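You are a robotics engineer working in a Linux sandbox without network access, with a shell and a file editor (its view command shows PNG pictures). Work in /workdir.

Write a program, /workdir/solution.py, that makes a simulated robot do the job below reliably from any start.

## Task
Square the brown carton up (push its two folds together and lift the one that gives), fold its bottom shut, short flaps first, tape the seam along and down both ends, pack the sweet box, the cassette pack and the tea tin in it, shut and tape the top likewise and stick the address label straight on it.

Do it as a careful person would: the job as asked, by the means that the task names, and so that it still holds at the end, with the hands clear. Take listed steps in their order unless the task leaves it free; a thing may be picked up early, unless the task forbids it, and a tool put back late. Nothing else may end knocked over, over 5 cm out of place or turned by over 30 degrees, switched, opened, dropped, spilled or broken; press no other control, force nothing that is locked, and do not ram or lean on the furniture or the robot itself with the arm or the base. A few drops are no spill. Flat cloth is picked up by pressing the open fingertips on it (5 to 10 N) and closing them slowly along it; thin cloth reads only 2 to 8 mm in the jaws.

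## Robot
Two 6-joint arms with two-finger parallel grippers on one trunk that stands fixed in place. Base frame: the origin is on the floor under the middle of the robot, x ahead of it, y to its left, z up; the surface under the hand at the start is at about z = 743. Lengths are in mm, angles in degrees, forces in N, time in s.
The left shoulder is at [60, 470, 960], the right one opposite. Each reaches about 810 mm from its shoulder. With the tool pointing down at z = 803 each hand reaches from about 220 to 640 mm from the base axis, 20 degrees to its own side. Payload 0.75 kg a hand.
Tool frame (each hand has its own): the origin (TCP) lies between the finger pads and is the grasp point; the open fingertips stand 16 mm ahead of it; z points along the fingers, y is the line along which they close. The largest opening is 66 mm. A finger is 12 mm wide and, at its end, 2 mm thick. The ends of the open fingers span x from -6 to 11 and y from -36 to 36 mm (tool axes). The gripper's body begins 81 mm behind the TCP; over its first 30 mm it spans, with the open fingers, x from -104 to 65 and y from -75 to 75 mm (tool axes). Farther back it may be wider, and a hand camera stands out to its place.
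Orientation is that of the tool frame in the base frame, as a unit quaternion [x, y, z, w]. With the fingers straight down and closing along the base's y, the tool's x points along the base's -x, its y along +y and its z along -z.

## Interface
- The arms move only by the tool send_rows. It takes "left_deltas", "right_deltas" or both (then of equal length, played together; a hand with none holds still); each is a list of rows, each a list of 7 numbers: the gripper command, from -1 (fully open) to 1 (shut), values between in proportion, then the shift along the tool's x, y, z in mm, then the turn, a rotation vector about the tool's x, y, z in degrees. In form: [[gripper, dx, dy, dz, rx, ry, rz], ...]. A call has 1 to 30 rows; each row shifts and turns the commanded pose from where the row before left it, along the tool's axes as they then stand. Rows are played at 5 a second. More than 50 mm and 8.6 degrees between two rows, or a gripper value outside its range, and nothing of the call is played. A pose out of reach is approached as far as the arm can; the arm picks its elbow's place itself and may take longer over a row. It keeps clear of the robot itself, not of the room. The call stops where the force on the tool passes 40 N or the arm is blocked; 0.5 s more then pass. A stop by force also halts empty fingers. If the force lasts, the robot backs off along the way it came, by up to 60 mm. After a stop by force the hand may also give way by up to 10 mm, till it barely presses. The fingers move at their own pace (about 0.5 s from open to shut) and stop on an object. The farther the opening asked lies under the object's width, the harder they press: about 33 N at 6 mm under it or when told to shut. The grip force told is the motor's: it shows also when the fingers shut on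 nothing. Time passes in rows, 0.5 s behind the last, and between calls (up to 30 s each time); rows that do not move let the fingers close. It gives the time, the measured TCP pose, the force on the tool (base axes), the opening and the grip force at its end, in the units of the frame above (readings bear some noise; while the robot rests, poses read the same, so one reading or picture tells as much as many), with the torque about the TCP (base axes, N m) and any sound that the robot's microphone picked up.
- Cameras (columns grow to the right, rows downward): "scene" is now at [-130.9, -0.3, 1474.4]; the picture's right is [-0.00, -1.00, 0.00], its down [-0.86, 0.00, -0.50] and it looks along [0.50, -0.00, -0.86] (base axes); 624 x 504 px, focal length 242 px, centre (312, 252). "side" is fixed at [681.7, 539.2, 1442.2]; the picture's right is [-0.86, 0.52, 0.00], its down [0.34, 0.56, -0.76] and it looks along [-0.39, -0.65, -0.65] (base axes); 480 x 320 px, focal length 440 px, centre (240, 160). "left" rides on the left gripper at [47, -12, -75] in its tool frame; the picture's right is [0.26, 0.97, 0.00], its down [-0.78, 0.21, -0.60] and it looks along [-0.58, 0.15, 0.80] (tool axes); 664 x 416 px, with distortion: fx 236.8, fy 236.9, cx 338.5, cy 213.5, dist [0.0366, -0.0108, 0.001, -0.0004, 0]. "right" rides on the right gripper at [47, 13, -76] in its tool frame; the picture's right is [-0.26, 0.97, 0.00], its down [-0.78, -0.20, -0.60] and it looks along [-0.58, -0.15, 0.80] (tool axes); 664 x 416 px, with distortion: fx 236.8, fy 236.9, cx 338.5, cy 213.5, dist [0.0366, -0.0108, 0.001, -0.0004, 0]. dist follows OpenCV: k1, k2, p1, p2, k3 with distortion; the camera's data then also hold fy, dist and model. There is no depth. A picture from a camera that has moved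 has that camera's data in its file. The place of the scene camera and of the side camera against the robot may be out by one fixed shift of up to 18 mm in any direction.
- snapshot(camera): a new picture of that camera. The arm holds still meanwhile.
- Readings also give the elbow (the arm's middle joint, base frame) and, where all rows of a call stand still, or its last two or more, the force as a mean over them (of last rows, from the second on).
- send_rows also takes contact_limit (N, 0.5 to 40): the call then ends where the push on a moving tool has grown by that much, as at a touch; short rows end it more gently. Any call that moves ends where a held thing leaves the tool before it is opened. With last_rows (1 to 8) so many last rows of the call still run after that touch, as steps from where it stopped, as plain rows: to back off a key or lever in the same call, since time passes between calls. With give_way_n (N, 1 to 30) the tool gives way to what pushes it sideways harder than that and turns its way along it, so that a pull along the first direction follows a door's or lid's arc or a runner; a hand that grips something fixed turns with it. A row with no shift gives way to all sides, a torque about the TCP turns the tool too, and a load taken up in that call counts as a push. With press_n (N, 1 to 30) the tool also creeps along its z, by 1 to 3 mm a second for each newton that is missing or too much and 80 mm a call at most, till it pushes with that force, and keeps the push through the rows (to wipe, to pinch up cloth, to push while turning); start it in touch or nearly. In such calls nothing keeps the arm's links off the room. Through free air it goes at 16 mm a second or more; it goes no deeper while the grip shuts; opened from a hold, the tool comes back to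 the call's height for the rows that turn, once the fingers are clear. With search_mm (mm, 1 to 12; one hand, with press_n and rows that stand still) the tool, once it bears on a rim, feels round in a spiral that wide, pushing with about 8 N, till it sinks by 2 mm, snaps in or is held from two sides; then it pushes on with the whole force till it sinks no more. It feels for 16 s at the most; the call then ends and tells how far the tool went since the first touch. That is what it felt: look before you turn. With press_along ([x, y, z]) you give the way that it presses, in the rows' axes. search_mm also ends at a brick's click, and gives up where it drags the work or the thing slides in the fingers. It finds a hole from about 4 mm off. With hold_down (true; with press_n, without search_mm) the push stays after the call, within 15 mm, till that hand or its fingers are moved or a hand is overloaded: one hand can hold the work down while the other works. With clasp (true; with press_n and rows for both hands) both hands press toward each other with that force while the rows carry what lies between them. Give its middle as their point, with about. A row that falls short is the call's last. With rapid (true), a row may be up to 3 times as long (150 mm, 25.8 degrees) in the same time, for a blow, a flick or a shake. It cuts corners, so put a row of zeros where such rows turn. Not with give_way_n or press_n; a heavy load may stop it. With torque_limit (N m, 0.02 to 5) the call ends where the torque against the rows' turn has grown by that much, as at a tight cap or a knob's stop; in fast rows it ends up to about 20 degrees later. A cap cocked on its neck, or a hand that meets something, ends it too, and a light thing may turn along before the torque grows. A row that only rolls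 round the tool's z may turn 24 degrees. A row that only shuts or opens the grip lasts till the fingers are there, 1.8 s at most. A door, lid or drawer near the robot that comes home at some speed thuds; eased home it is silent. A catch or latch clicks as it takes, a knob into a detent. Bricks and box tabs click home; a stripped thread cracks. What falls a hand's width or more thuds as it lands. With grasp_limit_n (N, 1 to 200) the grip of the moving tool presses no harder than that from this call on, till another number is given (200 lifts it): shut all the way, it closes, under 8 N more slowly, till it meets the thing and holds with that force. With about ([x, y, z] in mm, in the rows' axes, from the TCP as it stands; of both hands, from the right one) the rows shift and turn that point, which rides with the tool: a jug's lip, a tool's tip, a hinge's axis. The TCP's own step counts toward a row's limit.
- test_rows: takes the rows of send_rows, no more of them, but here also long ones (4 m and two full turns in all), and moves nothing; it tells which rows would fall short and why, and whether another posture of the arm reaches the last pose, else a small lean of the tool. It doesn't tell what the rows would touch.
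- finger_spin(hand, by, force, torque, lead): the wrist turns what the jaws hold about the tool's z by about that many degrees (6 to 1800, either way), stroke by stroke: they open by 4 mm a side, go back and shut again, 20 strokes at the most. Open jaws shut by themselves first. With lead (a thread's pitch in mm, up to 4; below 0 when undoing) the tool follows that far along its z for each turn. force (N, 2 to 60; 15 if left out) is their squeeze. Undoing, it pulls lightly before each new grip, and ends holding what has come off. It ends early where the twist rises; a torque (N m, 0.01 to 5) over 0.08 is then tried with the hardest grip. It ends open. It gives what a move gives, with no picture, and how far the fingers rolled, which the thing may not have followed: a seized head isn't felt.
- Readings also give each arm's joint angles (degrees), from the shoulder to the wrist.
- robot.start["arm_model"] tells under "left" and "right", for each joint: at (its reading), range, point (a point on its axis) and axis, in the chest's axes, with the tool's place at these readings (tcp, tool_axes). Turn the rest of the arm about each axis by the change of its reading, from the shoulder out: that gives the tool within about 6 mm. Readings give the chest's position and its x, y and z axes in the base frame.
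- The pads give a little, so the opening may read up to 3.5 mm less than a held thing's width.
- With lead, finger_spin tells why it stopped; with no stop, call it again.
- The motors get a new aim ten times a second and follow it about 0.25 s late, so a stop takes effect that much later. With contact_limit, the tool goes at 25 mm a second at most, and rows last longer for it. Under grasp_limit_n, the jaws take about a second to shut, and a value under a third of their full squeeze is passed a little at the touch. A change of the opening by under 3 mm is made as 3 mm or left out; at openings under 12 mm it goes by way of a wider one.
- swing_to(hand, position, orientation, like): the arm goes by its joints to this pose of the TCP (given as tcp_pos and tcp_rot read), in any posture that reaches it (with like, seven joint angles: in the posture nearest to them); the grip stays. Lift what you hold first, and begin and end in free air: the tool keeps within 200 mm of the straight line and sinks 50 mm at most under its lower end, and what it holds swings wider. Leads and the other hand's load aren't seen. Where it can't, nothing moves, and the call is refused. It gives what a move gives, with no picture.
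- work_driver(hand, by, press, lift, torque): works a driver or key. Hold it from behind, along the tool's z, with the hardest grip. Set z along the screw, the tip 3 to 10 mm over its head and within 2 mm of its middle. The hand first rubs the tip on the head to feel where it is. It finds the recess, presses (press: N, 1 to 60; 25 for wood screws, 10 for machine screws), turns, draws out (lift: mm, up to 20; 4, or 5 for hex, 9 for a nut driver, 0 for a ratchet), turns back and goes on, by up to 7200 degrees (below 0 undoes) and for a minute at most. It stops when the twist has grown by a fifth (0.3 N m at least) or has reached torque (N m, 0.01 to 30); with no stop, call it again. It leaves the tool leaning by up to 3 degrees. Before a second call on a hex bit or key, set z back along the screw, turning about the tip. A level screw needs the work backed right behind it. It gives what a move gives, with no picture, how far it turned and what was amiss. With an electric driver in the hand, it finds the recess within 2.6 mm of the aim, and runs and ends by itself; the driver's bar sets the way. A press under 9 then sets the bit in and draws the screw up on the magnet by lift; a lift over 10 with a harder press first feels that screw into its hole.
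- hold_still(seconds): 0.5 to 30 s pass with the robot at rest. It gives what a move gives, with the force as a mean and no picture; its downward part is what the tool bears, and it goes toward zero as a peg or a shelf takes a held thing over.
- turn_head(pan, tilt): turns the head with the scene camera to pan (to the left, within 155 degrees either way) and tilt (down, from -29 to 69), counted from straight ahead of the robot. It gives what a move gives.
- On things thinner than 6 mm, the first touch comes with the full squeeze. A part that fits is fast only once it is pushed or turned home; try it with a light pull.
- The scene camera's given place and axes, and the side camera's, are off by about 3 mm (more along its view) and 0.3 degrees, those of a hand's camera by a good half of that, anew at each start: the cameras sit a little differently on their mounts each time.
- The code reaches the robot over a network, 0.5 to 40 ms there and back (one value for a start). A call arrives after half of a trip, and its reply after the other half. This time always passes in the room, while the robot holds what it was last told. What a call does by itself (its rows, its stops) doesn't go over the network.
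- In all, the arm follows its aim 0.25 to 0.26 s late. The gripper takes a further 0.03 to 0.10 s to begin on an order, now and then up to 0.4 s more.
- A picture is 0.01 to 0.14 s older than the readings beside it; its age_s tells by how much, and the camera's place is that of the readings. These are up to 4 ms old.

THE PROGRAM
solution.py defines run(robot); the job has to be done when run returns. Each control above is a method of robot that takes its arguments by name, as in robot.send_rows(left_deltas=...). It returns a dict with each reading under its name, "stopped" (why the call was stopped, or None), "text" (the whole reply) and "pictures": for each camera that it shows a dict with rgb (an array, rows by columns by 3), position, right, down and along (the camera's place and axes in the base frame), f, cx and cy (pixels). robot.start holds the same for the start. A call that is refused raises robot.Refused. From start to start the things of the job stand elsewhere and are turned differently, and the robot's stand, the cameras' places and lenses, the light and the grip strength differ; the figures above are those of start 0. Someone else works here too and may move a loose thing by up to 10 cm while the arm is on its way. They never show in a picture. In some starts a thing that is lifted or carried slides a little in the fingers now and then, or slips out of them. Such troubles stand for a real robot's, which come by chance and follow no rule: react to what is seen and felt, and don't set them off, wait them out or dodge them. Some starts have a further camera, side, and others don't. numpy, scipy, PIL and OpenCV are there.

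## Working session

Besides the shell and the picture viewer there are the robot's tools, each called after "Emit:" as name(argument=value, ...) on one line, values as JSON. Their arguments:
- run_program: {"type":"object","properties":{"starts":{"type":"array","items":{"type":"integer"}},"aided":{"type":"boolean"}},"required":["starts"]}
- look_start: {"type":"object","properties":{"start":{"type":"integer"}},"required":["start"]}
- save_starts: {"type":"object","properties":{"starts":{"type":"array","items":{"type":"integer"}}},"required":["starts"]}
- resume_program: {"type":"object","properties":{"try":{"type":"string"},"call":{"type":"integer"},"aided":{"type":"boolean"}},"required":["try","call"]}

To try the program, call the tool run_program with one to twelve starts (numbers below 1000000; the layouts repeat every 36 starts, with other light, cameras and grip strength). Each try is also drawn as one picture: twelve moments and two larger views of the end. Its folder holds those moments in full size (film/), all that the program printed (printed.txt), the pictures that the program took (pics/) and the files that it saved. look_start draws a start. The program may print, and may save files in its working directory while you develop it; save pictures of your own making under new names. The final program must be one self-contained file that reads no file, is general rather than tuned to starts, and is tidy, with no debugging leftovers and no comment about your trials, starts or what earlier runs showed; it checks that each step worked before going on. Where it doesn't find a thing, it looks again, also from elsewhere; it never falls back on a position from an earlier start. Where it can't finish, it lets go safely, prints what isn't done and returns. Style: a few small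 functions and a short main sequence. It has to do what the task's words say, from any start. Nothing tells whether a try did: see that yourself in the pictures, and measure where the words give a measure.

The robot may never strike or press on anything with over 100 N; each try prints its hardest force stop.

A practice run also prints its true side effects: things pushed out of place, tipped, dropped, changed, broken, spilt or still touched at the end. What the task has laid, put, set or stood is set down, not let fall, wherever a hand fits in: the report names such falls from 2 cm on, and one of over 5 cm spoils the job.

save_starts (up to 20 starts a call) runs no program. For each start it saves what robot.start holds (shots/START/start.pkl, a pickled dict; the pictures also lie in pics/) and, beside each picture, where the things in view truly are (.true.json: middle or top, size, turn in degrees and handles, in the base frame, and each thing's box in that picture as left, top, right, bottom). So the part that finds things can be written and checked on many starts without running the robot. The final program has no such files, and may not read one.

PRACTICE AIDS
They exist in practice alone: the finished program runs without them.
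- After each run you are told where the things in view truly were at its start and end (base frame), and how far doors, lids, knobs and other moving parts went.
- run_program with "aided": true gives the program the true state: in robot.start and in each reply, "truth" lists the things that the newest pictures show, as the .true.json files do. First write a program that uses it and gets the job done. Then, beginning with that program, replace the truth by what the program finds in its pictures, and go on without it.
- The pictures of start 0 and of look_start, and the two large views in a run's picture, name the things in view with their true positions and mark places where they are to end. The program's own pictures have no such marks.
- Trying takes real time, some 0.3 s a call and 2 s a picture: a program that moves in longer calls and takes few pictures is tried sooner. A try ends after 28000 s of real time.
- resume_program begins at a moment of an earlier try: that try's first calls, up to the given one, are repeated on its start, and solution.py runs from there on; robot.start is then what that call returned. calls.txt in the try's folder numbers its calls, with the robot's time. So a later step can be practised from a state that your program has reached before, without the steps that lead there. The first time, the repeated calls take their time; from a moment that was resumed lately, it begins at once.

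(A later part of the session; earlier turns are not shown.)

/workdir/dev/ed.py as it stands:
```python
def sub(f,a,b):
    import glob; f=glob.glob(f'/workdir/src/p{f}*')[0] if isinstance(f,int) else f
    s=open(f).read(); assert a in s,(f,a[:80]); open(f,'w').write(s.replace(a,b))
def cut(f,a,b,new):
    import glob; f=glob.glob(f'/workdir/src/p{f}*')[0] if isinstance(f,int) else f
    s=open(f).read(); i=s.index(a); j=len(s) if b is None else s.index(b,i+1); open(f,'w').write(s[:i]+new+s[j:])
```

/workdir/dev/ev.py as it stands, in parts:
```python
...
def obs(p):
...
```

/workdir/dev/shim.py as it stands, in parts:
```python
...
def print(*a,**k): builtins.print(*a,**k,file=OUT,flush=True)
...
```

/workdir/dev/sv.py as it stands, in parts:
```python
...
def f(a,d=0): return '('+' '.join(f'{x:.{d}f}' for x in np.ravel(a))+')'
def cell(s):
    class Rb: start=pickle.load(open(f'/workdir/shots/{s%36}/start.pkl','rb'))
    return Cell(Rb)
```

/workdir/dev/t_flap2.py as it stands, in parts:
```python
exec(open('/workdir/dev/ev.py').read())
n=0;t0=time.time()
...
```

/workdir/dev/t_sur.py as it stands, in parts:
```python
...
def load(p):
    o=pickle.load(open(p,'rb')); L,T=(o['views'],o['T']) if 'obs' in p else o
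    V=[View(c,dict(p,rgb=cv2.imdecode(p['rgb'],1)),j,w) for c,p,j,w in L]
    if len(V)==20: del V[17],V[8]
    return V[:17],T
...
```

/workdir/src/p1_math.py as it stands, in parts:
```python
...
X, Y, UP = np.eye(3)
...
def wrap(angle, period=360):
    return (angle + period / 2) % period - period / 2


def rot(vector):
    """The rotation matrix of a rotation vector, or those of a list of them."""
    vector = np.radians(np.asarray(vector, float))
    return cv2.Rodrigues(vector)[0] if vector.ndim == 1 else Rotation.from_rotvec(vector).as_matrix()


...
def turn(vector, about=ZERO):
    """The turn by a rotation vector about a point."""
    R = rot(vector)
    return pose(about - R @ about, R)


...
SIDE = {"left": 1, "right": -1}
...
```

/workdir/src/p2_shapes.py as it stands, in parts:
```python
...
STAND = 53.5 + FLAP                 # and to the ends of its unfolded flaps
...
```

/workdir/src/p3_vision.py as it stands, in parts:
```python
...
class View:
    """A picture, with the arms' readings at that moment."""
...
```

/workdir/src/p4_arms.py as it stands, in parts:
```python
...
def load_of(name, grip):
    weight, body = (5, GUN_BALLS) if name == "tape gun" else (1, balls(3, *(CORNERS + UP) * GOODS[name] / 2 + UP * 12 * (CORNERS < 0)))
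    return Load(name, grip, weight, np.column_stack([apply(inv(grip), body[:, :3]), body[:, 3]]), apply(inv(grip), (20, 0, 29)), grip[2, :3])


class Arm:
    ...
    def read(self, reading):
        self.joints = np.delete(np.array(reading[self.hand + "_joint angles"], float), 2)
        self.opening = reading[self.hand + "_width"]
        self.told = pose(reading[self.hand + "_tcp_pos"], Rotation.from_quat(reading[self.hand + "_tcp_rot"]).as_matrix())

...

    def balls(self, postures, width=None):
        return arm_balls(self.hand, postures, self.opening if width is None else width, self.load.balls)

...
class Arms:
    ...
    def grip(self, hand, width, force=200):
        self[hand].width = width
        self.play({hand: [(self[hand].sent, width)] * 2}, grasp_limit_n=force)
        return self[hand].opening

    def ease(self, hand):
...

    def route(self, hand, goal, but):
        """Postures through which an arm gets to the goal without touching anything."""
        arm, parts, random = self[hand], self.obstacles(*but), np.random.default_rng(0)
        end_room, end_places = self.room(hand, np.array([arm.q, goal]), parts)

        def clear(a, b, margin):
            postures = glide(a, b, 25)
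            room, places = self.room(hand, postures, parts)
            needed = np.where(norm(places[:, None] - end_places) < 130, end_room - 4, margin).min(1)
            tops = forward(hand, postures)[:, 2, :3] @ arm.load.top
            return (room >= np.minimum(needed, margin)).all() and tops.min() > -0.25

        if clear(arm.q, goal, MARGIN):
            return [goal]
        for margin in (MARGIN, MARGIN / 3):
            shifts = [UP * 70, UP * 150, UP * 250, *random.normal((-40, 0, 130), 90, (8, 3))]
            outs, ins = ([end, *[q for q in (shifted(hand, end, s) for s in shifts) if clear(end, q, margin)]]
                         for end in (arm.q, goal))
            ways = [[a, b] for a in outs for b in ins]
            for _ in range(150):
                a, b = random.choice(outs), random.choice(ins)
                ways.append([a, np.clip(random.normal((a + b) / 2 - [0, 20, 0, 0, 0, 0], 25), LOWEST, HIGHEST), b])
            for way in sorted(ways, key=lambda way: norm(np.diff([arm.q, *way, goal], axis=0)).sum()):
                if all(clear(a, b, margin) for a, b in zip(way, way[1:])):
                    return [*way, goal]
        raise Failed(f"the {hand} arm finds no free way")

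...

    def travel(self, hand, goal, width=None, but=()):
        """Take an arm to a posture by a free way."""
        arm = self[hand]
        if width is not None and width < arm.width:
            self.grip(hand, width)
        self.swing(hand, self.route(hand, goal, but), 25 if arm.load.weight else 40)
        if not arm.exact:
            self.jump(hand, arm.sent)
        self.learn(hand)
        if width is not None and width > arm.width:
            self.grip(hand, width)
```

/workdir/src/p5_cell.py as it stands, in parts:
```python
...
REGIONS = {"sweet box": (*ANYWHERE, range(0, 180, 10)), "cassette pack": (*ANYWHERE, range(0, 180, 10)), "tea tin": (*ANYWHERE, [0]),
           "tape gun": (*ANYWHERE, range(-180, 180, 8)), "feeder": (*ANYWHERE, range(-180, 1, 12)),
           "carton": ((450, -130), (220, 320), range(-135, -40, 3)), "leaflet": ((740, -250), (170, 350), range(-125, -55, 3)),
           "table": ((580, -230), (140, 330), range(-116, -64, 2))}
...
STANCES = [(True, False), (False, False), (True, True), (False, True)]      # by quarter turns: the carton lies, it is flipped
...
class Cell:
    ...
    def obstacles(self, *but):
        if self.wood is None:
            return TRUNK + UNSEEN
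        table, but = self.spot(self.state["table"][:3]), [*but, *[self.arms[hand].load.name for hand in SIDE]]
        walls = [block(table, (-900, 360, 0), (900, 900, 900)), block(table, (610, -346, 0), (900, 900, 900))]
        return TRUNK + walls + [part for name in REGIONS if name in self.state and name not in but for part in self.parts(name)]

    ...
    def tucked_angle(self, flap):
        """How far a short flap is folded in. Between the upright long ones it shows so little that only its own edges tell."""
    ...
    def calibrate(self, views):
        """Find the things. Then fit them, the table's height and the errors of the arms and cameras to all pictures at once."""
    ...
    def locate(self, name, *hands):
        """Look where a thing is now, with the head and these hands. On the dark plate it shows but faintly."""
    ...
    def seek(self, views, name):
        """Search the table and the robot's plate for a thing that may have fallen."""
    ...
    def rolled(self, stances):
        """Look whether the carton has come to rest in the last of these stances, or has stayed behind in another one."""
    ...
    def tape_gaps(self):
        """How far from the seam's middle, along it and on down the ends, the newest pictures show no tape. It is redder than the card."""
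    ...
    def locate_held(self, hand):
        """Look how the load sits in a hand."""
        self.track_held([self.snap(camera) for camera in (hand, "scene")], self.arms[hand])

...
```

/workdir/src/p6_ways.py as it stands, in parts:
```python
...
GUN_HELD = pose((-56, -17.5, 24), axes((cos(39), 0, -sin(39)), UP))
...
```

```bash
cd /workdir && cat > dev/stands.py <<'E'
import json,glob,os,numpy as np
def T(s):
    T={}
    for p in glob.glob(f'/workdir/shots/{s}/pics/*.true.json'):
        for t in json.load(open(p))['things']: T[t['name']]=t
    return T
if __name__=='__main__':
  for s in sorted(int(d) for d in os.listdir('/workdir/shots')):
    if s<36: continue
    a,b=T(s),T(s%36); n='brown carton inside'
    print(s,s%36,*[(t[n]['top'][:2],t[n]['yaw']) if n in t else None for t in (a,b)], a.get('red tape gun',{}).get('centre'))
E
python3 dev/stands.py; cat dall; cat dev/dry2.py; cat dev/lay.py | head -30
```

```text
46 10 ([290.0, -92.0], -69.0) ([680.0, -231.0], -24.0) None
82 10 ([290.0, -92.0], -69.0) ([680.0, -231.0], -24.0) None
118 10 ([290.0, -92.0], -69.0) ([680.0, -231.0], -24.0) None
1090 10 ([290.0, -92.0], -69.0) ([680.0, -231.0], -24.0) None
2000 20 ([380.0, -239.0], -95.0) ([389.0, -139.0], -95.0) None
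2001 21 ([540.0, -257.0], -83.0) ([540.0, -257.0], -83.0) None
2002 22 ([396.0, -197.0], -98.0) ([396.0, -197.0], -98.0) None
2003 23 ([454.0, -83.0], -85.0) ([454.0, -83.0], -85.0) None
2004 24 ([375.0, -129.0], -92.0) ([375.0, -129.0], -92.0) None
2005 25 ([424.0, -13.0], -89.0) ([424.0, -13.0], -89.0) [456.0, -384.0, 767.0]
2006 26 ([292.0, -268.0], -101.0) ([292.0, -268.0], -101.0) None
2007 27 ([481.0, -201.0], -55.0) ([445.0, -262.0], -55.0) None
2008 28 ([364.0, -150.0], -97.0) ([364.0, -150.0], -97.0) None
2009 29 ([322.0, -219.0], -73.0) ([322.0, -219.0], -73.0) None
2010 30 ([403.0, -128.0], -90.0) ([403.0, -128.0], -90.0) [491.0, -462.0, 774.0]
2011 31 ([500.0, 91.0], -68.0) ([418.0, -289.0], -113.0) None
2012 32 ([363.0, -123.0], -109.0) ([413.0, -128.0], -109.0) None
2013 33 ([377.0, -165.0], -58.0) ([427.0, -115.0], -58.0) None
2014 34 ([407.0, -265.0], -78.0) ([407.0, -265.0], -78.0) None
2015 35 ([314.0, -201.0], -107.0) ([314.0, -201.0], -107.0) None
2016 0 ([241.0, -189.0], -100.0) ([241.0, -189.0], -100.0) None
2017 1 ([336.0, -165.0], -61.0) ([336.0, -165.0], -61.0) [542.0, -469.0, 773.0]
2018 2 ([260.0, -175.0], -97.0) ([317.0, -134.0], -97.0) [379.0, -549.0, 763.0]
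2019 3 ([427.0, -259.0], -84.0) ([427.0, -259.0], -84.0) [493.0, -612.0, 769.0]
2020 4 ([381.0, -281.0], -89.0) ([381.0, -281.0], -89.0) None
2021 5 ([411.0, -97.0], -57.0) ([411.0, -97.0], -57.0) None
2022 6 ([429.0, -83.0], -114.0) ([429.0, -83.0], -114.0) None
2023 7 ([440.0, -89.0], -90.0) ([440.0, -89.0], -90.0) None
2024 8 ([338.0, -220.0], -111.0) ([338.0, -220.0], -111.0) None
2025 9 ([257.0, -332.0], -73.0) ([257.0, -332.0], -73.0) None
2026 10 ([290.0, -92.0], -69.0) ([680.0, -231.0], -24.0) None
2027 11 ([338.0, -91.0], -91.0) ([333.0, 9.0], -91.0) [495.0, -445.0, 760.0]
2028 12 ([445.0, -229.0], -96.0) ([445.0, -229.0], -96.0) None
2029 13 ([286.0, -180.0], -107.0) ([286.0, -180.0], -107.0) None
2030 14 ([285.0, -264.0], -92.0) ([285.0, -264.0], -92.0) None
2031 15 ([323.0, -309.0], -101.0) ([323.0, -309.0], -101.0) None
2032 16 ([361.0, -170.0], -87.0) ([361.0, -170.0], -87.0) [379.0, -502.0, 775.0]
2033 17 ([414.0, -184.0], -89.0) ([414.0, -184.0], -89.0) None
2034 18 ([278.0, -142.0], -80.0) ([278.0, -142.0], -80.0) None
2035 19 ([312.0, -81.0], -75.0) ([312.0, -81.0], -75.0) None
2036 20 ([389.0, -139.0], -95.0) ([389.0, -139.0], -95.0) None
2037 21 ([540.0, -257.0], -83.0) ([540.0, -257.0], -83.0) None
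2038 22 ([396.0, -197.0], -98.0) ([396.0, -197.0], -98.0) None
2039 23 ([454.0, -83.0], -85.0) ([454.0, -83.0], -85.0) None
#!/bin/bash
export OMP_NUM_THREADS=1; cd /workdir; (timeout 560 python3 dev/dry2.py $(seq 0 9) $(seq 11 17) > /tmp/a.txt 2>&1 &  timeout 560 python3 dev/dry2.py $(seq 18 35) > /tmp/b.txt 2>&1; wait); cat /tmp/a.txt /tmp/b.txt | tr -d "'" | cut -c1-190
# dry2.py layouts... : the whole job on a perfect fake robot
exec(open('/workdir/dev/sv.py').read())
import traceback,os
class Fake:
    Refused=KeyError
    def __init__(s,n): s.start=pickle.load(open(f'/workdir/shots/{n}/start.pkl','rb')); s.t=0; s.n=0; s.p=0
    def __getattr__(s,k):
        def g(**kw):
            r=dict(text='heard rip rip rip',stopped=None); s.n+=1; s.t+=.5+.2*max(len(kw.get(h+'_deltas',[])) for h in SIDE)
            for h in SIDE:
                for row in kw.get(h+'_deltas',[]): assert norm(row[1:4])<=50 and norm(row[4:])<=8.6,row
                a=J.arms[h]; P=forward(h,a.meant); r.update({h+'_joint angles':np.insert(a.meant,2,0),h+'_width':a.width+12*bool(a.load.name),h+'_tcp_pos':P[:3,3],h+'_tcp_rot':Rotation.from_matrix(P[:3,:3]).as_quat()})
            return r
        return g
def survey(C):
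    for h in SIDE: C.arms.travel(h,PARK,66)
    S=pickle.load(open(f'/workdir/dev/st/L{s}.pkl','rb')); S.pop('size',0); C.state.update(S); C.wood=BROWN
def feel(J,h):
    a=J.arms[h]; R.p+=2
    if a.load.name=='tape gun': a.load=load_of('tape gun',GUN_HELD)
    return a.load.grip
def locate(C,n,*h,**k): R.p+=1+len(h)
Cell.track_flaps=lambda *a:0; Cell.tape_gaps=lambda C:np.zeros(0); Cell.score=lambda *a:[0]; Cell.track=lambda *a:1; Cell.survey=survey; Cell.locate=locate; Job.feel=feel; Job.mark=lambda *a:0; Job.check=lambda *a:0
def rolled(C,fl): C.lying,C.flipped,C.taped=False,fl[-1][1],False; return True
Cell.rolled=rolled
_P=Plan
def Plan(C):
    p=f'/tmp/plan{s}.pkl'
    if os.environ.get('FRESH') or not os.path.exists(p): P=_P(C); P.cell=None; pickle.dump(P.__dict__,open(p,'wb'))
    P=_P.__new__(_P); P.__dict__=pickle.load(open(p,'rb')); P.cell=C; notes.append(f(P.rating)+'F'*int(norm(P.feeder-P.home['feeder'])>9)); return P
_r=Job.reach
def reach(J,h,paths,but,*above):
    paths=list(paths); k=J.arms.choose(h,paths,J.cell.obstacles('table',*but),J.arms[h].load)[0]
    if k<0: notes.append(f'{step.__name__}/{h[0]}:{k:.0f}')
    return _r(J,h,paths,but,*above)
Job.reach=reach
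_lp=_P.label_place
def lp(P):
    p=_lp(P); d=p-P.cell.state['carton'][:3]
    if norm(d)>1: notes.append('lab'+f(d))
    return p
_P.label_place=lp
if os.environ.get('X'): exec(open(os.environ['X']).read())
for s in map(int,sys.argv[1:]):
    R=Fake(s); J=Job(R); t0=time.time(); notes=[]
    try:
        for i,(what,step,*a) in enumerate(sequence(J)): step(*a)
        print(s,'ok',*notes,round(time.time()-t0),flush=True)
    except Failed as e: print(s,'FAIL',i,step.__name__,e,*notes,[fr.name+str(fr.lineno) for fr in traceback.extract_tb(e.__traceback__) if 'p8' in fr.filename],flush=True)
import json,glob
def layout(s):
    T={}
    for f in glob.glob(f'/workdir/shots/{s}/pics/*.true.json'):
        for t in json.load(open(f))['things']: T[t['name']]=t
    return T
if __name__=='__main__':
  for s in range(36):
    T=layout(s); print(s,*[f"{k}({T[n]['centre'][0]:.0f},{T[n]['centre'][1]:.0f},{T[n]['yaw']:.0f})" if n in T else k+'?' for k,n in(('C','brown carton'),('s','sweet box'),('c','cassette pack'),('t','tea tin'),('G','red tape gun'),('F','label feeder'),('L','brown carton leaflet'))])
```

```bash
cd /workdir
cat > dev/mkst.py <<'E'
# states for saved starts whose stand differs from that of their layout
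exec(open('/workdir/dev/sv.py').read())
import os
sys.path.insert(0,'/workdir/dev'); from stands import T
seen={}
for s in sorted(int(d) for d in os.listdir('/workdir/shots')):
    a,b=T(s),T(s%36); ns=[n for n in ('sweet box','cassette pack','tea tin','label feeder','red tape gun','brown carton') if n in a and n in b]
    dy=np.median([wrap(a[n]['yaw']-b[n]['yaw'],180) for n in ns]); R=rot(UP*dy); sh=np.mean([np.array(a[n]['centre'])-R@b[n]['centre'] for n in ns],0)
    key=(s%36,round(dy),*np.round(sh[:2]/10)); seen.setdefault(key,[]).append(s)
    if len(seen[key])==1 and s>=36 and os.path.exists(f'/workdir/dev/st/L{s%36}.pkl'):
        S=pickle.load(open(f'/workdir/dev/st/L{s%36}.pkl','rb'))
        for n in REGIONS: S[n]=np.array([*(R[:2,:2]@S[n][:2]+sh[:2]),S[n][2]+dy,S[n][3]])
        pickle.dump(S,open(f'/workdir/dev/st/L{s}.pkl','wb'))
for L in range(36):
    K=[k for k in seen if k[0]==L]
    if len(K)>1: print(L,*[f'{f(k[1:])}:{seen[k][0]}x{len(seen[k])}' for k in K])
E
python3 dev/mkst.py; ls dev/st | tr '\n' ' '; python3 - <<'E'
exec(open('/workdir/dev/sv.py').read())
for r in ('118_start38','118_start47','119_start67','119_start68'):
    o=pickle.load(open(f'/workdir/runs/{r}/obs001.pkl','rb')); print(r,o['T']['brown carton inside']['top'],o['T']['brown carton inside']['yaw'])
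for s in (10,31,2011,2007,2013,46):
    try: S=pickle.load(open(f'/workdir/dev/st/L{s}.pkl','rb')); print(s,*[n[:4]+f(S[n][:3]) for n in REGIONS])
    except Exception as e: print(s,e)
E
```

```text
2 (0 0 0):2x1 (0 -6 -4):2018x1
10 (0 0 0):10x1 (-45 -3 55):46x5
11 (0 0 0):11x1 (0 0 -10):2027x1
20 (0 0 0):20x2 (0 -1 -10):2000x1
27 (0 0 0):27x1 (0 4 6):2007x1
31 (0 0 0):31x1 (45 0 0):2011x1
32 (0 0 0):32x1 (0 -5 0):2012x1
33 (0 0 0):33x1 (0 -5 -5):2013x1
0.pkl 1.pkl 11.pkl 2.pkl 3.pkl 4.pkl 5.pkl 6.pkl 7.pkl 8.pkl 9.pkl L0.pkl L1.pkl L11.pkl L12.pkl L13.pkl L14.pkl L15.pkl L16.pkl L17.pkl L18.pkl L19.pkl L2.pkl L20.pkl L2000.pkl L2007.pkl L2011.pkl L2012.pkl L2013.pkl L2018.pkl L2027.pkl L21.pkl L22.pkl L23.pkl L24.pkl L25.pkl L26.pkl L27.pkl L28.pkl L29.pkl L3.pkl L30.pkl L31.pkl L32.pkl L33.pkl L34.pkl L35.pkl L4.pkl L5.pkl L6.pkl L7.pkl L8.pkl L9.pkl KeyError 'brown carton inside' [('<stdin>', 3)]
```

```bash
cd /workdir && python3 - <<'E'
exec(open('/workdir/dev/sv.py').read())
for r in ('118_start38','118_start47','119_start67','119_start68'):
    o=pickle.load(open(f'/workdir/runs/{r}/obs001.pkl','rb')); print(r,*[n[:4]+f(o['after']['state'][n][:3]) for n in REGIONS])
for s in (2,11,31,32,2011,2007,2013):
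    try: S=pickle.load(open(f'/workdir/dev/st/L{s}.pkl','rb')); print(s,*[n[:4]+f(S[n][:3]) for n in REGIONS])
    except Exception as e: print(s,e)
E
```

```text
118_start38 swee(419 96 4) cass(440 241 134) tea (566 78 0) tape(433 -511 25) feed(609 202 -77) cart(365 -142 -97) leaf(738 -164 -108) tabl(593 -170 -100)
118_start47 swee(446 134 40) cass(310 199 109) tea (589 93 0) tape(498 -442 27) feed(594 211 -89) cart(388 -89 -91) leaf(793 -134 -84) tabl(607 -110 -87)
119_start67 swee(383 -96 175) cass(376 4 45) tea (615 42 0) tape(382 -680 2) feed(604 -69 -97) cart(462 -311 -113) leaf(739 -427 -97) tabl(551 -363 -97)
119_start68 swee(306 101 69) cass(360 296 104) tea (433 175 0) tape(379 -547 9) feed(591 122 -90) cart(409 -139 -109) leaf(662 -201 -99) tabl(515 -177 -95)
2 swee(420 98 -176) cass(440 243 135) tea (568 80 169) tape(437 -507 25) feed(609 204 -77) cart(364 -140 -97) leaf(739 -161 -107) tabl(588 -167 -99)
11 swee(442 231 -141) cass(306 297 -71) tea (585 190 13) tape(490 -345 27) feed(590 308 -89) cart(380 9 -91) leaf(788 -38 -85) tabl(609 -10 -87)
31 swee(381 -94 -5) cass(375 6 -135) tea (613 44 45) tape(377 -679 3) feed(603 -67 -97) cart(462 -309 -113) leaf(736 -426 -97) tabl(543 -357 -97)
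32 swee(356 95 -111) cass(410 289 103) tea (483 170 24) tape(423 -568 11) feed(640 117 -90) cart(457 -144 -109) leaf(714 -207 -99) tabl(551 -180 -95)
2011 swee(336 203 40) cass(261 269 -90) tea (402 465 90) tape(747 -214 48) feed(474 379 -52) cart(545 108 -68) leaf(822 219 -52) tabl(637 132 -52)
2007 swee(499 120 52) cass(350 98 5) tea (464 252 27) tape(638 -572 44) feed(672 112 -60) cart(520 -174 -55) leaf(896 -205 -79) tabl(670 -197 -76)
2013 swee(364 89 3) cass(424 204 0) tea (425 283 -92) tape(525 -496 31) feed(657 108 -103) cart(417 -140 -58) leaf(835 -247 -94) tabl(612 -159 -90)
```

View /workdir/shots/2011/pics/000_scene.png

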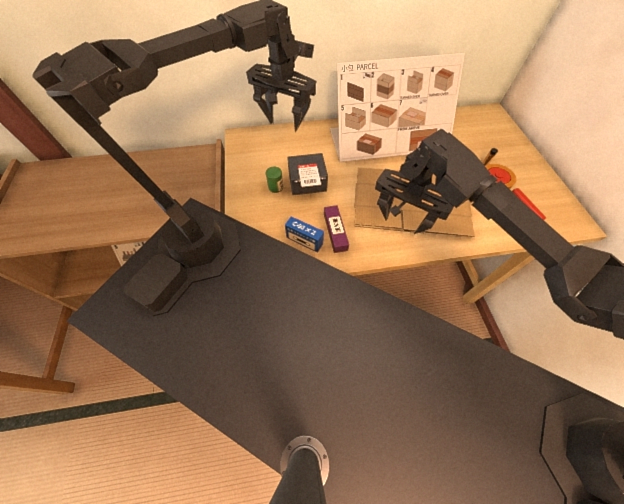

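Emit:
save_starts(starts=[2040,2041,2042,2043,2044,2045,2046,2047,2048,2049,2050,2051,2052,2053,2054,2055,2056,2057,2058,2059])

```text
shots/2040: start.pkl, pics/000_scene.true.json, pics/000_right.true.json, pics/000_left.true.json, pics/000_side.true.json
shots/2041: start.pkl, pics/000_scene.true.json, pics/000_right.true.json, pics/000_left.true.json, pics/000_side.true.json
shots/2042: start.pkl, pics/000_scene.true.json, pics/000_right.true.json, pics/000_left.true.json, pics/000_side.true.json
shots/2043: start.pkl, pics/000_scene.true.json, pics/000_right.true.json, pics/000_left.true.json, pics/000_side.true.json
shots/2044: start.pkl, pics/000_scene.true.json, pics/000_right.true.json, pics/000_left.true.json, pics/000_side.true.json
shots/2045: start.pkl, pics/000_scene.true.json, pics/000_right.true.json, pics/000_left.true.json, pics/000_side.true.json
shots/2046: start.pkl, pics/000_scene.true.json, pics/000_right.true.json, pics/000_left.true.json, pics/000_side.true.json
shots/2047: start.pkl, pics/000_scene.true.json, pics/000_right.true.json, pics/000_left.true.json, pics/000_side.true.json
shots/2048: start.pkl, pics/000_scene.true.json, pics/000_right.true.json, pics/000_left.true.json, pics/000_side.true.json
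shots/2049: start.pkl, pics/000_scene.true.json, pics/000_right.true.json, pics/000_left.true.json, pics/000_side.true.json
shots/2050: start.pkl, pics/000_scene.true.json, pics/000_right.true.json, pics/000_left.true.json, pics/000_side.true.json
shots/2051: start.pkl, pics/000_scene.true.json, pics/000_right.true.json, pics/000_left.true.json, pics/000_side.true.json
shots/2052: start.pkl, pics/000_scene.true.json, pics/000_right.true.json, pics/000_left.true.json, pics/000_side.true.json
shots/2053: start.pkl, pics/000_scene.true.json, pics/000_right.true.json, pics/000_left.true.json, pics/000_side.true.json
shots/2054: start.pkl, pics/000_scene.true.json, pics/000_right.true.json, pics/000_left.true.json, pics/000_side.true.json
shots/2055: start.pkl, pics/000_scene.true.json, pics/000_right.true.json, pics/000_left.true.json, pics/000_side.true.json
shots/2056: start.pkl, pics/000_scene.true.json, pics/000_right.true.json, pics/000_left.true.json, pics/000_side.true.json
shots/2057: start.pkl, pics/000_scene.true.json, pics/000_right.true.json, pics/000_left.true.json, pics/000_side.true.json
shots/2058: start.pkl, pics/000_scene.true.json, pics/000_right.true.json, pics/000_left.true.json, pics/000_side.true.json
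shots/2059: start.pkl, pics/000_scene.true.json, pics/000_right.true.json, pics/000_left.true.json, pics/000_side.true.json
```

Emit:
save_starts(starts=[2060,2061,2062,2063,2064,2065,2066,2067,2068,2069,2070,2071,2083,2119,2155,2191,2227,2263,2299,2335])

```text
shots/2060: start.pkl, pics/000_scene.true.json, pics/000_right.true.json, pics/000_left.true.json, pics/000_side.true.json
shots/2061: start.pkl, pics/000_scene.true.json, pics/000_right.true.json, pics/000_left.true.json, pics/000_side.true.json
shots/2062: start.pkl, pics/000_scene.true.json, pics/000_right.true.json, pics/000_left.true.json, pics/000_side.true.json
shots/2063: start.pkl, pics/000_scene.true.json, pics/000_right.true.json, pics/000_left.true.json, pics/000_side.true.json
shots/2064: start.pkl, pics/000_scene.true.json, pics/000_right.true.json, pics/000_left.true.json, pics/000_side.true.json
shots/2065: start.pkl, pics/000_scene.true.json, pics/000_right.true.json, pics/000_left.true.json, pics/000_side.true.json
shots/2066: start.pkl, pics/000_scene.true.json, pics/000_right.true.json, pics/000_left.true.json, pics/000_side.true.json
shots/2067: start.pkl, pics/000_scene.true.json, pics/000_right.true.json, pics/000_left.true.json, pics/000_side.true.json
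shots/2068: start.pkl, pics/000_scene.true.json, pics/000_right.true.json, pics/000_left.true.json, pics/000_side.true.json
shots/2069: start.pkl, pics/000_scene.true.json, pics/000_right.true.json, pics/000_left.true.json, pics/000_side.true.json
shots/2070: start.pkl, pics/000_scene.true.json, pics/000_right.true.json, pics/000_left.true.json, pics/000_side.true.json
shots/2071: start.pkl, pics/000_scene.true.json, pics/000_right.true.json, pics/000_left.true.json, pics/000_side.true.json
shots/2083: start.pkl, pics/000_scene.true.json, pics/000_right.true.json, pics/000_left.true.json, pics/000_side.true.json
shots/2119: start.pkl, pics/000_scene.true.json, pics/000_right.true.json, pics/000_left.true.json, pics/000_side.true.json
shots/2155: start.pkl, pics/000_scene.true.json, pics/000_right.true.json, pics/000_left.true.json, pics/000_side.true.json
shots/2191: start.pkl, pics/000_scene.true.json, pics/000_right.true.json, pics/000_left.true.json, pics/000_side.true.json
shots/2227: start.pkl, pics/000_scene.true.json, pics/000_right.true.json, pics/000_left.true.json, pics/000_side.true.json
shots/2263: start.pkl, pics/000_scene.true.json, pics/000_right.true.json, pics/000_left.true.json, pics/000_side.true.json
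shots/2299: start.pkl, pics/000_scene.true.json, pics/000_right.true.json, pics/000_left.true.json, pics/000_side.true.json
shots/2335: start.pkl, pics/000_scene.true.json, pics/000_right.true.json, pics/000_left.true.json, pics/000_side.true.json
```

Emit:
save_starts(starts=[720000,720001,720002,720003,720004,720005,720006,720007,720008,720009,720010,720011,720012,720013,720014,720015,720016,720017])

```text
shots/720000: start.pkl, pics/000_scene.true.json, pics/000_right.true.json, pics/000_left.true.json, pics/000_side.true.json
shots/720001: start.pkl, pics/000_scene.true.json, pics/000_right.true.json, pics/000_left.true.json, pics/000_side.true.json
shots/720002: start.pkl, pics/000_scene.true.json, pics/000_right.true.json, pics/000_left.true.json, pics/000_side.true.json
shots/720003: start.pkl, pics/000_scene.true.json, pics/000_right.true.json, pics/000_left.true.json, pics/000_side.true.json
shots/720004: start.pkl, pics/000_scene.true.json, pics/000_right.true.json, pics/000_left.true.json, pics/000_side.true.json
shots/720005: start.pkl, pics/000_scene.true.json, pics/000_right.true.json, pics/000_left.true.json, pics/000_side.true.json
shots/720006: start.pkl, pics/000_scene.true.json, pics/000_right.true.json, pics/000_left.true.json, pics/000_side.true.json
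shots/720007: start.pkl, pics/000_scene.true.json, pics/000_right.true.json, pics/000_left.true.json, pics/000_side.true.json
shots/720008: start.pkl, pics/000_scene.true.json, pics/000_right.true.json, pics/000_left.true.json, pics/000_side.true.json
shots/720009: start.pkl, pics/000_scene.true.json, pics/000_right.true.json, pics/000_left.true.json, pics/000_side.true.json
shots/720010: start.pkl, pics/000_scene.true.json, pics/000_right.true.json, pics/000_left.true.json, pics/000_side.true.json
shots/720011: start.pkl, pics/000_scene.true.json, pics/000_right.true.json, pics/000_left.true.json, pics/000_side.true.json
shots/720012: start.pkl, pics/000_scene.true.json, pics/000_right.true.json, pics/000_left.true.json, pics/000_side.true.json
shots/720013: start.pkl, pics/000_scene.true.json, pics/000_right.true.json, pics/000_left.true.json, pics/000_side.true.json
shots/720014: start.pkl, pics/000_scene.true.json, pics/000_right.true.json, pics/000_left.true.json, pics/000_side.true.json
shots/720015: start.pkl, pics/000_scene.true.json, pics/000_right.true.json, pics/000_left.true.json, pics/000_side.true.json
shots/720016: start.pkl, pics/000_scene.true.json, pics/000_right.true.json, pics/000_left.true.json, pics/000_side.true.json
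shots/720017: start.pkl, pics/000_scene.true.json, pics/000_right.true.json, pics/000_left.true.json, pics/000_side.true.json
```

Emit:
save_starts(starts=[720018,720019,720020,720021,720022,720023,720024,720025,720026,720027,720028,720029,720030,720031,720032,720033,720034,720035])

```text
shots/720018: start.pkl, pics/000_scene.true.json, pics/000_right.true.json, pics/000_left.true.json, pics/000_side.true.json
shots/720019: start.pkl, pics/000_scene.true.json, pics/000_right.true.json, pics/000_left.true.json, pics/000_side.true.json
shots/720020: start.pkl, pics/000_scene.true.json, pics/000_right.true.json, pics/000_left.true.json, pics/000_side.true.json
shots/720021: start.pkl, pics/000_scene.true.json, pics/000_right.true.json, pics/000_left.true.json, pics/000_side.true.json
shots/720022: start.pkl, pics/000_scene.true.json, pics/000_right.true.json, pics/000_left.true.json, pics/000_side.true.json
shots/720023: start.pkl, pics/000_scene.true.json, pics/000_right.true.json, pics/000_left.true.json, pics/000_side.true.json
shots/720024: start.pkl, pics/000_scene.true.json, pics/000_right.true.json, pics/000_left.true.json, pics/000_side.true.json
shots/720025: start.pkl, pics/000_scene.true.json, pics/000_right.true.json, pics/000_left.true.json, pics/000_side.true.json
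shots/720026: start.pkl, pics/000_scene.true.json, pics/000_right.true.json, pics/000_left.true.json, pics/000_side.true.json
shots/720027: start.pkl, pics/000_scene.true.json, pics/000_right.true.json, pics/000_left.true.json, pics/000_side.true.json
shots/720028: start.pkl, pics/000_scene.true.json, pics/000_right.true.json, pics/000_left.true.json, pics/000_side.true.json
shots/720029: start.pkl, pics/000_scene.true.json, pics/000_right.true.json, pics/000_left.true.json, pics/000_side.true.json
shots/720030: start.pkl, pics/000_scene.true.json, pics/000_right.true.json, pics/000_left.true.json, pics/000_side.true.json
shots/720031: start.pkl, pics/000_scene.true.json, pics/000_right.true.json, pics/000_left.true.json, pics/000_side.true.json
shots/720032: start.pkl, pics/000_scene.true.json, pics/000_right.true.json, pics/000_left.true.json, pics/000_side.true.json
shots/720033: start.pkl, pics/000_scene.true.json, pics/000_right.true.json, pics/000_left.true.json, pics/000_side.true.json
shots/720034: start.pkl, pics/000_scene.true.json, pics/000_right.true.json, pics/000_left.true.json, pics/000_side.true.json
shots/720035: start.pkl, pics/000_scene.true.json, pics/000_right.true.json, pics/000_left.true.json, pics/000_side.true.json
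```

```bash
cd /workdir && python3 dev/mkst.py; df -h /workdir | tail -1
```

```text
0 (0 0 0):0x3 (0 9 -7):720000x1
1 (0 0 0):1x2 (0 4 6):2053x2
2 (0 0 0):2x2 (0 -6 -4):2018x2
4 (0 0 0):4x3 (0 -5 5):720004x1
10 (0 0 0):10x1 (-45 -3 55):46x7
11 (0 0 0):11x2 (0 0 -10):2027x2
13 (0 0 0):13x2 (0 6 4):2065x1 (45 23 -27):720013x1
19 (0 0 0):19x3 (0 5 -5):720019x1
20 (0 0 0):20x2 (0 -1 -10):2000x2
27 (0 0 0):27x1 (0 4 6):2007x3
31 (0 0 0):31x6 (45 0 0):2011x6
32 (0 0 0):32x1 (0 -5 0):2012x3
33 (0 0 0):33x1 (0 -5 -5):2013x3
/dev/vda        252G   13G   69G  16% /
```

```bash
cd /workdir && sed -i 's/^Cell.track_flaps=lambda \*a:0;/Cell.track_flaps=lambda *a:0; Cell.tucked_angle=lambda *a:90;/' dev/dry2.py && export OMP_NUM_THREADS=1 && (FRESH=1 timeout 560 python3 dev/dry2.py 2011 2000 2007 2012 2013 2018 2027 > /tmp/a.txt 2>&1 &  FRESH=1 timeout 560 python3 dev/dry2.py 720013 720000 2053 720004 2065 720019 > /tmp/b.txt 2>&1; wait); cat /tmp/a.txt /tmp/b.txt | tr -d "'" | cut -c1-190; python3 - <<'E'
exec(open('/workdir/dev/sv.py').read())
for s in (720013,2011,10,0,1,2,46,720000):
    st=pickle.load(open(f'/workdir/shots/{s}/start.pkl','rb')); print(s,[ (k,v) for k,v in st.items() if 'head' in k])
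for s in (720013,):
    S=pickle.load(open(f'/workdir/dev/st/L{s}.pkl','rb')); print(s,*[n[:4]+f(S[n][:3]) for n in REGIONS])
E
```

```text
2011 FAIL 7 drag the right hand does not get at the carton (-16) drag/r:-16 [drag160, approach33, reach22]
2000 ok (4) lab(0 -50 0) 9
2007 ok (5) 7
2012 ok (7) 7
2013 ok (7) 7
2018 ok (6) 7
2027 ok (7) 9
720013 FAIL 11 tape the right hand does not get at the tape gun (-20) square/l:-1 tape/r:-35 tape/r:-35 tape/r:-35 tape/r:-35 [tape264, attempt365, fetch_gun278, bring255, pick68, approach33
720000 ok (7) lab(25 200 0) label/l:-1 16
2053 ok (3) 7
720004 ok (7)F lab(0 -50 0) 16
2065 ok (7) 6
720019 ok (7) 7
720013 [('head pan, tilt', [-13.5, 43.9])]
2011 [('head pan, tilt', [28.7, 59.7])]
10 [('head pan, tilt', [-7.1, 49.1])]
0 [('head pan, tilt', [-0.2, 59.7])]
1 [('head pan, tilt', [2.2, 59.4])]
2 [('head pan, tilt', [-0.5, 43.0])]
46 [('head pan, tilt', [-1.7, 55.2])]
720000 [('head pan, tilt', [-7.4, 45.3])]
720013 swee(492 -15 58) cass(373 65 115) tea (450 114 114) tape(875 -389 49) feed(615 198 -57) cart(600 -172 -62) leaf(989 -9 -62) tabl(786 -107 -58)
```

```bash
cd /workdir && python3 - <<'E'
import sys; sys.path.insert(0,'dev')
from ed import *
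sub(4,'def route(self, hand, goal, but):','def route(self, hand, goal):')
sub(4,'self.obstacles(*but), np.random','self.obstacles(), np.random')
sub(4,'width=None, but=()):','width=None):')
sub(4,'self.route(hand, goal, but)','self.route(hand, goal)')
sub(4,'''grasp_limit_n=force)
        return self[hand].opening
''','''grasp_limit_n=force)
''')
E
grep -n "= *self.arms.grip\|= *arms.grip\|if .*\.grip(" src/*.py
cat > /tmp/fz.py <<'E'
exec(open('/workdir/dev/ev.py').read())
import traceback,warnings
def tryit(tag,fn):
    t=time.time()
    try: r=fn()
    except Failed as e: r='Failed'
    except Exception as e: r=repr(e)[:80]+str([(x.name,x.lineno) for x in traceback.extract_tb(e.__traceback__)][-3:])
    print(tag,str(r)[:220],round(time.time()-t),flush=True)
for mode in ('black','away'):
    def mk(p):
        o,C,V=obs(p)
        for v in V:
            if mode=='black': v.rgb[:]=0
            else: v.told=v.told@turn(X*180)
        D={v.camera:v for v in V}; C.snap=lambda c:D[c]; C.views=V
        return o,C,V
    for n in ('carton','tape gun','tea tin','feeder'):
        o,C,V=mk('119_51/20'); tryit(f'{mode} locate {n}',lambda:C.locate(n,*SIDE))
        o,C,V=mk('119_51/20'); tryit(f'{mode} seek {n}',lambda:C.seek(V,n))
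    o,C,V=mk('119_51/20'); tryit(f'{mode} rolled',lambda:C.rolled(STANCES[:2]))
    o,C,V=mk('119_51/20'); tryit(f'{mode} gaps',lambda:len(C.tape_gaps()))
    o,C,V=mk('119_51/20'); tryit(f'{mode} tuck',lambda:C.tucked_angle(1))
    o,C,V=mk('119_51/20'); C.arms['right'].load=load_of('tape gun',GUN_HELD); tryit(f'{mode} held',lambda:C.locate_held('right'))
    o,_,_=obs('119_51/1'); C=cell(0); V=[View(c,dict(p,rgb=cv2.imdecode(p['rgb'],1)),j,w) for c,p,j,w in o['views']]
    for v in V:
        if mode=='black': v.rgb[:]=0
        else: v.told=v.told@turn(X*180)
    tryit(f'{mode} cal',lambda:C.calibrate(V))
E
OMP_NUM_THREADS=1 timeout 570 python3 /tmp/fz.py
```

```text
black locate carton Failed 1
black seek carton 0.0 14
black locate tape gun Failed 1
black seek tape gun 0.0 57
black locate tea tin Failed 0
black seek tea tin 0.0 7
black locate feeder Failed 1
black seek feeder 0.0 2
black rolled True 3
black gaps 149 0
black tuck 0 0
black held None 0
black cal 0.0 81
away locate carton Failed 1
away seek carton 0.0 7
away locate tape gun Failed 0
away seek tape gun 0.0 14
away locate tea tin Failed 0
away seek tea tin 0.0 7
away locate feeder Failed 0
away seek feeder 0.0 1
away rolled True 2
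away gaps 149 0
away tuck 0 0
away held None 0
away cal 0.048499525 38
```

```bash
cd /workdir && ./mkfinal && cp -r src bak/src120
```

```text
1942 lines
```

Emit:
run_program(starts=[288,289,290,291,293,295,296,297,298,299,300,302])

```text
start 288: the program ran to its end; ended at 1369 s after 488 calls; force stops 0; side effects: pc tea is still touched; pc sweet is still touched; pc tapes is still touched; picture: runs/127_start288/film.png
truly, at the start (base frame, mm): brown carton middle [287.0, -198.0, 734.0], turned -100.0 degrees; sweet box middle [368.0, -6.0, 750.0], turned -19.0 degrees; brown carton inside top [241.0, -189.0, 811.0], turned -100.0 degrees; cassette pack middle [385.0, 96.0, 767.0], turned -13.0 degrees; tea tin middle [400.0, 199.0, 767.0], turned 161.0 degrees; address label middle [524.0, -9.0, 807.0], turned -82.0 degrees; brown carton back top flap middle [350.0, -362.0, 743.0], turned to 0.0 degrees (shut 90.0, open 0.0); brown carton front top flap middle [377.0, -214.0, 734.0], turned to 0.0 degrees (shut 90.0, open 0.0); brown carton back wall middle [260.0, -345.0, 743.0], turned to 178.0 degrees (shut 90.0, open 0.0); brown carton left top flap middle [380.0, -179.0, 741.0], turned to 0.0 degrees (shut 90.0, open 0.0); brown carton left wall middle [294.0, -163.0, 741.0], turned to 2.0 degrees (shut 90.0, open 0.0); brown carton back bottom flap middle [171.0, -329.0, 743.0], turned to 0.0 degrees (shut 90.0, open 0.0); brown carton left bottom flap middle [208.0, -147.0, 741.0], turned to 0.0 degrees (shut 90.0, open 0.0); brown carton leaflet middle [665.0, -412.0, 865.0], turned -97.0 degrees; brown carton front bottom flap middle [197.0, -181.0, 734.0], turned to 0.0 degrees (shut 90.0, open 0.0); label feeder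 middle [562.0, -3.0, 770.0], turned -82.0 degrees
truly, at the end (base frame, mm): brown carton middle [363.0, -163.0, 861.0], turned -43.0 degrees; sweet box middle [-49.0, 3.0, 851.0], turned -150.0 degrees; brown carton inside top [415.0, -107.0, 908.0], turned -43.0 degrees; cassette pack middle [57.0, -83.0, 868.0], turned 150.0 degrees; tea tin middle [60.0, 82.0, 868.0], turned -50.0 degrees; address label middle [524.0, -9.0, 807.0], turned -82.0 degrees; red tape gun middle [373.0, -631.0, 761.0], turned 1.0 degrees; brown carton front bottom flap middle [389.0, -135.0, 914.0], turned to 90.7 degrees (shut 90.0, open 0.0); brown carton right wall middle [497.0, -183.0, 861.0], turned to 89.9 degrees (shut 90.0, open 0.0); brown carton leaflet middle [665.0, -412.0, 865.0], turned -97.0 degrees
truly, parts that move: brown carton back top flap turns from 90 (shut) to 0 (open) degrees: 0 at the start, -0.8 to 4.9 on the way, -0.4 at the end; brown carton front top flap turns from 90 (shut) to 0 (open) degrees: 0 at the start, -2.7 to 3.2 on the way, 2.1 at the end; brown carton back wall turns from 90 (shut) to 0 (open) degrees: 178 at the start, 45 to 178 on the way, 90.1 at the end; brown carton left top flap turns from 90 (shut) to 0 (open) degrees: 0 at the start, 0 to 0 on the way, 0 at the end; brown carton left wall turns from 90 (shut) to 0 (open) degrees: 2 at the start, 2 to 135 on the way, 89.9 at the end; brown carton back bottom flap turns from 90 (shut) to 0 (open) degrees: 0 at the start, -1.5 to 90.9 on the way, 90.7 at the end; brown carton left bottom flap turns from 90 (shut) to 0 (open) degrees: 0 at the start, 0 to 159.5 on the way, 96.8 at the end; brown carton front bottom flap turns from 90 (shut) to 0 (open) degrees: 0 at the start, -1.5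 to 90.9 on the way, 90.7 at the end
Not done: taping its bottom, and all that follows it (the tape gun is not to be found).

start 289: the program ran to its end; ended at 1066 s after 514 calls; force stops 0; side effects: none; picture: runs/127_start289/film.png
truly, at the start (base frame, mm): brown carton middle [377.0, -143.0, 745.0], turned -61.0 degrees; sweet box middle [377.0, 64.0, 761.0], turned -1.0 degrees; brown carton inside top [336.0, -165.0, 822.0], turned -61.0 degrees; cassette pack middle [258.0, 194.0, 778.0], turned -95.0 degrees; tea tin middle [364.0, 241.0, 778.0], turned -156.0 degrees; address label middle [569.0, 120.0, 818.0], turned -46.0 degrees; brown carton left wall middle [360.0, -112.0, 751.0], turned to 2.0 degrees (shut 90.0, open 0.0); brown carton left bottom flap middle [283.0, -154.0, 751.0], turned to 0.0 degrees (shut 90.0, open 0.0); brown carton front bottom flap middle [297.0, -187.0, 745.0], turned to 0.0 degrees (shut 90.0, open 0.0); brown carton left top flap middle [437.0, -70.0, 751.0], turned to 0.0 degrees (shut 90.0, open 0.0); brown carton front top flap middle [457.0, -99.0, 745.0], turned to 0.0 degrees (shut 90.0, open 0.0); brown carton back wall middle [449.0, -274.0, 754.0], turned to 178.0 degrees (shut 90.0, open 0.0); brown carton back bottom flap middle [369.0, -318.0, 754.0], turned to 0.0 degrees (shut 90.0, open 0.0); brown carton back top flap middle [529.0, -230.0, 754.0], turned to 0.0 degrees (shut 90.0, open 0.0); label feeder middle [596.0, 146.0, 781.0], turned -46.0 degrees
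truly, at the end (base frame, mm): brown carton middle [453.0, -88.0, 798.0], turned -39.0 degrees; sweet box middle [398.0, -114.0, 768.0], turned -33.0 degrees; brown carton inside top [404.0, -148.0, 751.0], turned -39.0 degrees; cassette pack middle [365.0, -153.0, 785.0], turned 148.0 degrees; tea tin middle [447.0, -207.0, 785.0], turned 166.0 degrees; address label middle [425.0, -121.0, 853.0], turned -131.0 degrees; red tape gun middle [551.0, -471.0, 772.0], turned 25.0 degrees; brown carton back top flap middle [378.0, -176.0, 851.0], turned to 90.2 degrees (shut 90.0, open 0.0); brown carton back wall middle [354.0, -206.0, 798.0], turned to 89.2 degrees (shut 90.0, open 0.0); brown carton right top flap middle [461.0, -193.0, 847.0], turned to 89.9 degrees (shut 90.0, open 0.0); brown carton right wall middle [490.0, -218.0, 798.0], turned to 90.8 degrees (shut 90.0, open 0.0)
truly, parts that move: brown carton left wall turns from 90 (shut) to 0 (open) degrees: 2 at the start, 2 to 135 on the way, 90.8 at the end; brown carton left bottom flap turns from 90 (shut) to 0 (open) degrees: 0 at the start, 0 to 162.9 on the way, 89.7 at the end; brown carton front bottom flap turns from 90 (shut) to 0 (open) degrees: 0 at the start, -1.5 to 91.3 on the way, 90 at the end; brown carton left top flap turns from 90 (shut) to 0 (open) degrees: 0 at the start, 0 to 90 on the way, 89.9 at the end; brown carton front top flap turns from 90 (shut) to 0 (open) degrees: 0 at the start, -91.3 to 90.3 on the way, 90.3 at the end; brown carton back wall turns from 90 (shut) to 0 (open) degrees: 178 at the start, 45 to 178 on the way, 89.2 at the end; brown carton back bottom flap turns from 90 (shut) to 0 (open) degrees: 0 at the start, -1.4 to 91.3 on the way, 90 at the end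; brown carton back top flap turns from 90 (shut) to 0 (open) degrees: 0 at the start, -103.1 to 90.3 on the way, 90.2 at the end

start 290: the program ran to its end; ended at 1034 s after 479 calls; force stops 0; side effects: none; picture: runs/127_start290/film.png
truly, at the start (base frame, mm): brown carton middle [364.0, -140.0, 740.0], turned -97.0 degrees; sweet box middle [420.0, 98.0, 756.0], turned -176.0 degrees; brown carton inside top [317.0, -134.0, 817.0], turned -97.0 degrees; cassette pack middle [440.0, 243.0, 773.0], turned 135.0 degrees; tea tin middle [568.0, 80.0, 773.0], turned 169.0 degrees; address label middle [572.0, 196.0, 813.0], turned -77.0 degrees; brown carton left wall middle [368.0, -105.0, 746.0], turned to 2.0 degrees (shut 90.0, open 0.0); brown carton left bottom flap middle [282.0, -94.0, 746.0], turned to 0.0 degrees (shut 90.0, open 0.0); brown carton front bottom flap middle [273.0, -128.0, 740.0], turned to 0.0 degrees (shut 90.0, open 0.0); brown carton left top flap middle [455.0, -116.0, 746.0], turned to 0.0 degrees (shut 90.0, open 0.0); brown carton front top flap middle [454.0, -151.0, 740.0], turned to 0.0 degrees (shut 90.0, open 0.0); brown carton back wall middle [345.0, -288.0, 749.0], turned to 178.0 degrees (shut 90.0, open 0.0); brown carton back bottom flap middle [254.0, -277.0, 749.0], turned to 0.0 degrees (shut 90.0, open 0.0); brown carton back top flap middle [435.0, -300.0, 749.0], turned to 0.0 degrees (shut 90.0, open 0.0); label feeder middle [609.0, 204.0, 776.0], turned -77.0 degrees
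truly, at the end (base frame, mm): brown carton middle [462.0, -59.0, 793.0], turned -39.0 degrees; sweet box middle [405.0, -82.0, 763.0], turned 146.0 degrees; brown carton inside top [413.0, -118.0, 746.0], turned -39.0 degrees; cassette pack middle [371.0, -119.0, 780.0], turned 148.0 degrees; tea tin middle [455.0, -174.0, 780.0], turned -171.0 degrees; address label middle [396.0, -142.0, 848.0], turned -128.0 degrees; red tape gun middle [442.0, -506.0, 767.0], turned 25.0 degrees; brown carton back top flap middle [387.0, -147.0, 846.0], turned to 90.2 degrees (shut 90.0, open 0.0); brown carton back wall middle [363.0, -177.0, 793.0], turned to 89.2 degrees (shut 90.0, open 0.0); brown carton right top flap middle [469.0, -164.0, 842.0], turned to 89.9 degrees (shut 90.0, open 0.0)
truly, parts that move: brown carton left wall turns from 90 (shut) to 0 (open) degrees: 2 at the start, 2 to 135 on the way, 90.8 at the end; brown carton left bottom flap turns from 90 (shut) to 0 (open) degrees: 0 at the start, 0 to 163.1 on the way, 89.7 at the end; brown carton front bottom flap turns from 90 (shut) to 0 (open) degrees: 0 at the start, -0.5 to 90.9 on the way, 90 at the end; brown carton left top flap turns from 90 (shut) to 0 (open) degrees: 0 at the start, 0 to 91.8 on the way, 89.9 at the end; brown carton front top flap turns from 90 (shut) to 0 (open) degrees: 0 at the start, -91.8 to 90.3 on the way, 90.2 at the end; brown carton back wall turns from 90 (shut) to 0 (open) degrees: 178 at the start, 45 to 178 on the way, 89.2 at the end; brown carton back bottom flap turns from 90 (shut) to 0 (open) degrees: 0 at the start, -1.4 to 90.9 on the way, 90 at the end; brown carton back top flap turns from 90 (shut) to 0 (open) degrees: 0 at the start, -100.8 to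 90.3 on the way, 90.2 at the end

start 291: the program ran to its end; ended at 1103 s after 519 calls; force stops 0; side effects: none; picture: runs/127_start291/film.png
truly, at the start (base frame, mm): brown carton middle [474.0, -254.0, 740.0], turned -84.0 degrees; sweet box middle [475.0, 122.0, 757.0], turned 168.0 degrees; brown carton inside top [427.0, -259.0, 817.0], turned -84.0 degrees; cassette pack middle [375.0, 34.0, 774.0], turned -7.0 degrees; tea tin middle [309.0, -66.0, 774.0], turned 129.0 degrees; address label middle [525.0, -34.0, 814.0], turned -77.0 degrees; label feeder middle [562.0, -26.0, 776.0], turned -77.0 degrees; brown carton back bottom flap middle [398.0, -413.0, 750.0], turned to 0.0 degrees (shut 90.0, open 0.0); brown carton back wall middle [489.0, -404.0, 750.0], turned to 178.0 degrees (shut 90.0, open 0.0); brown carton front bottom flap middle [383.0, -263.0, 740.0], turned to 0.0 degrees (shut 90.0, open 0.0); brown carton left bottom flap middle [384.0, -228.0, 747.0], turned to 0.0 degrees (shut 90.0, open 0.0); brown carton back top flap middle [580.0, -395.0, 750.0], turned to 0.0 degrees (shut 90.0, open 0.0); brown carton left wall middle [471.0, -219.0, 747.0], turned to 2.0 degrees (shut 90.0, open 0.0); red tape gun middle [493.0, -612.0, 768.0], turned 11.0 degrees; brown carton front top flap middle [565.0, -245.0, 740.0], turned to 0.0 degrees (shut 90.0, open 0.0); brown carton left top flap middle [558.0, -211.0, 747.0], turned to 0.0 degrees (shut 90.0, open 0.0)
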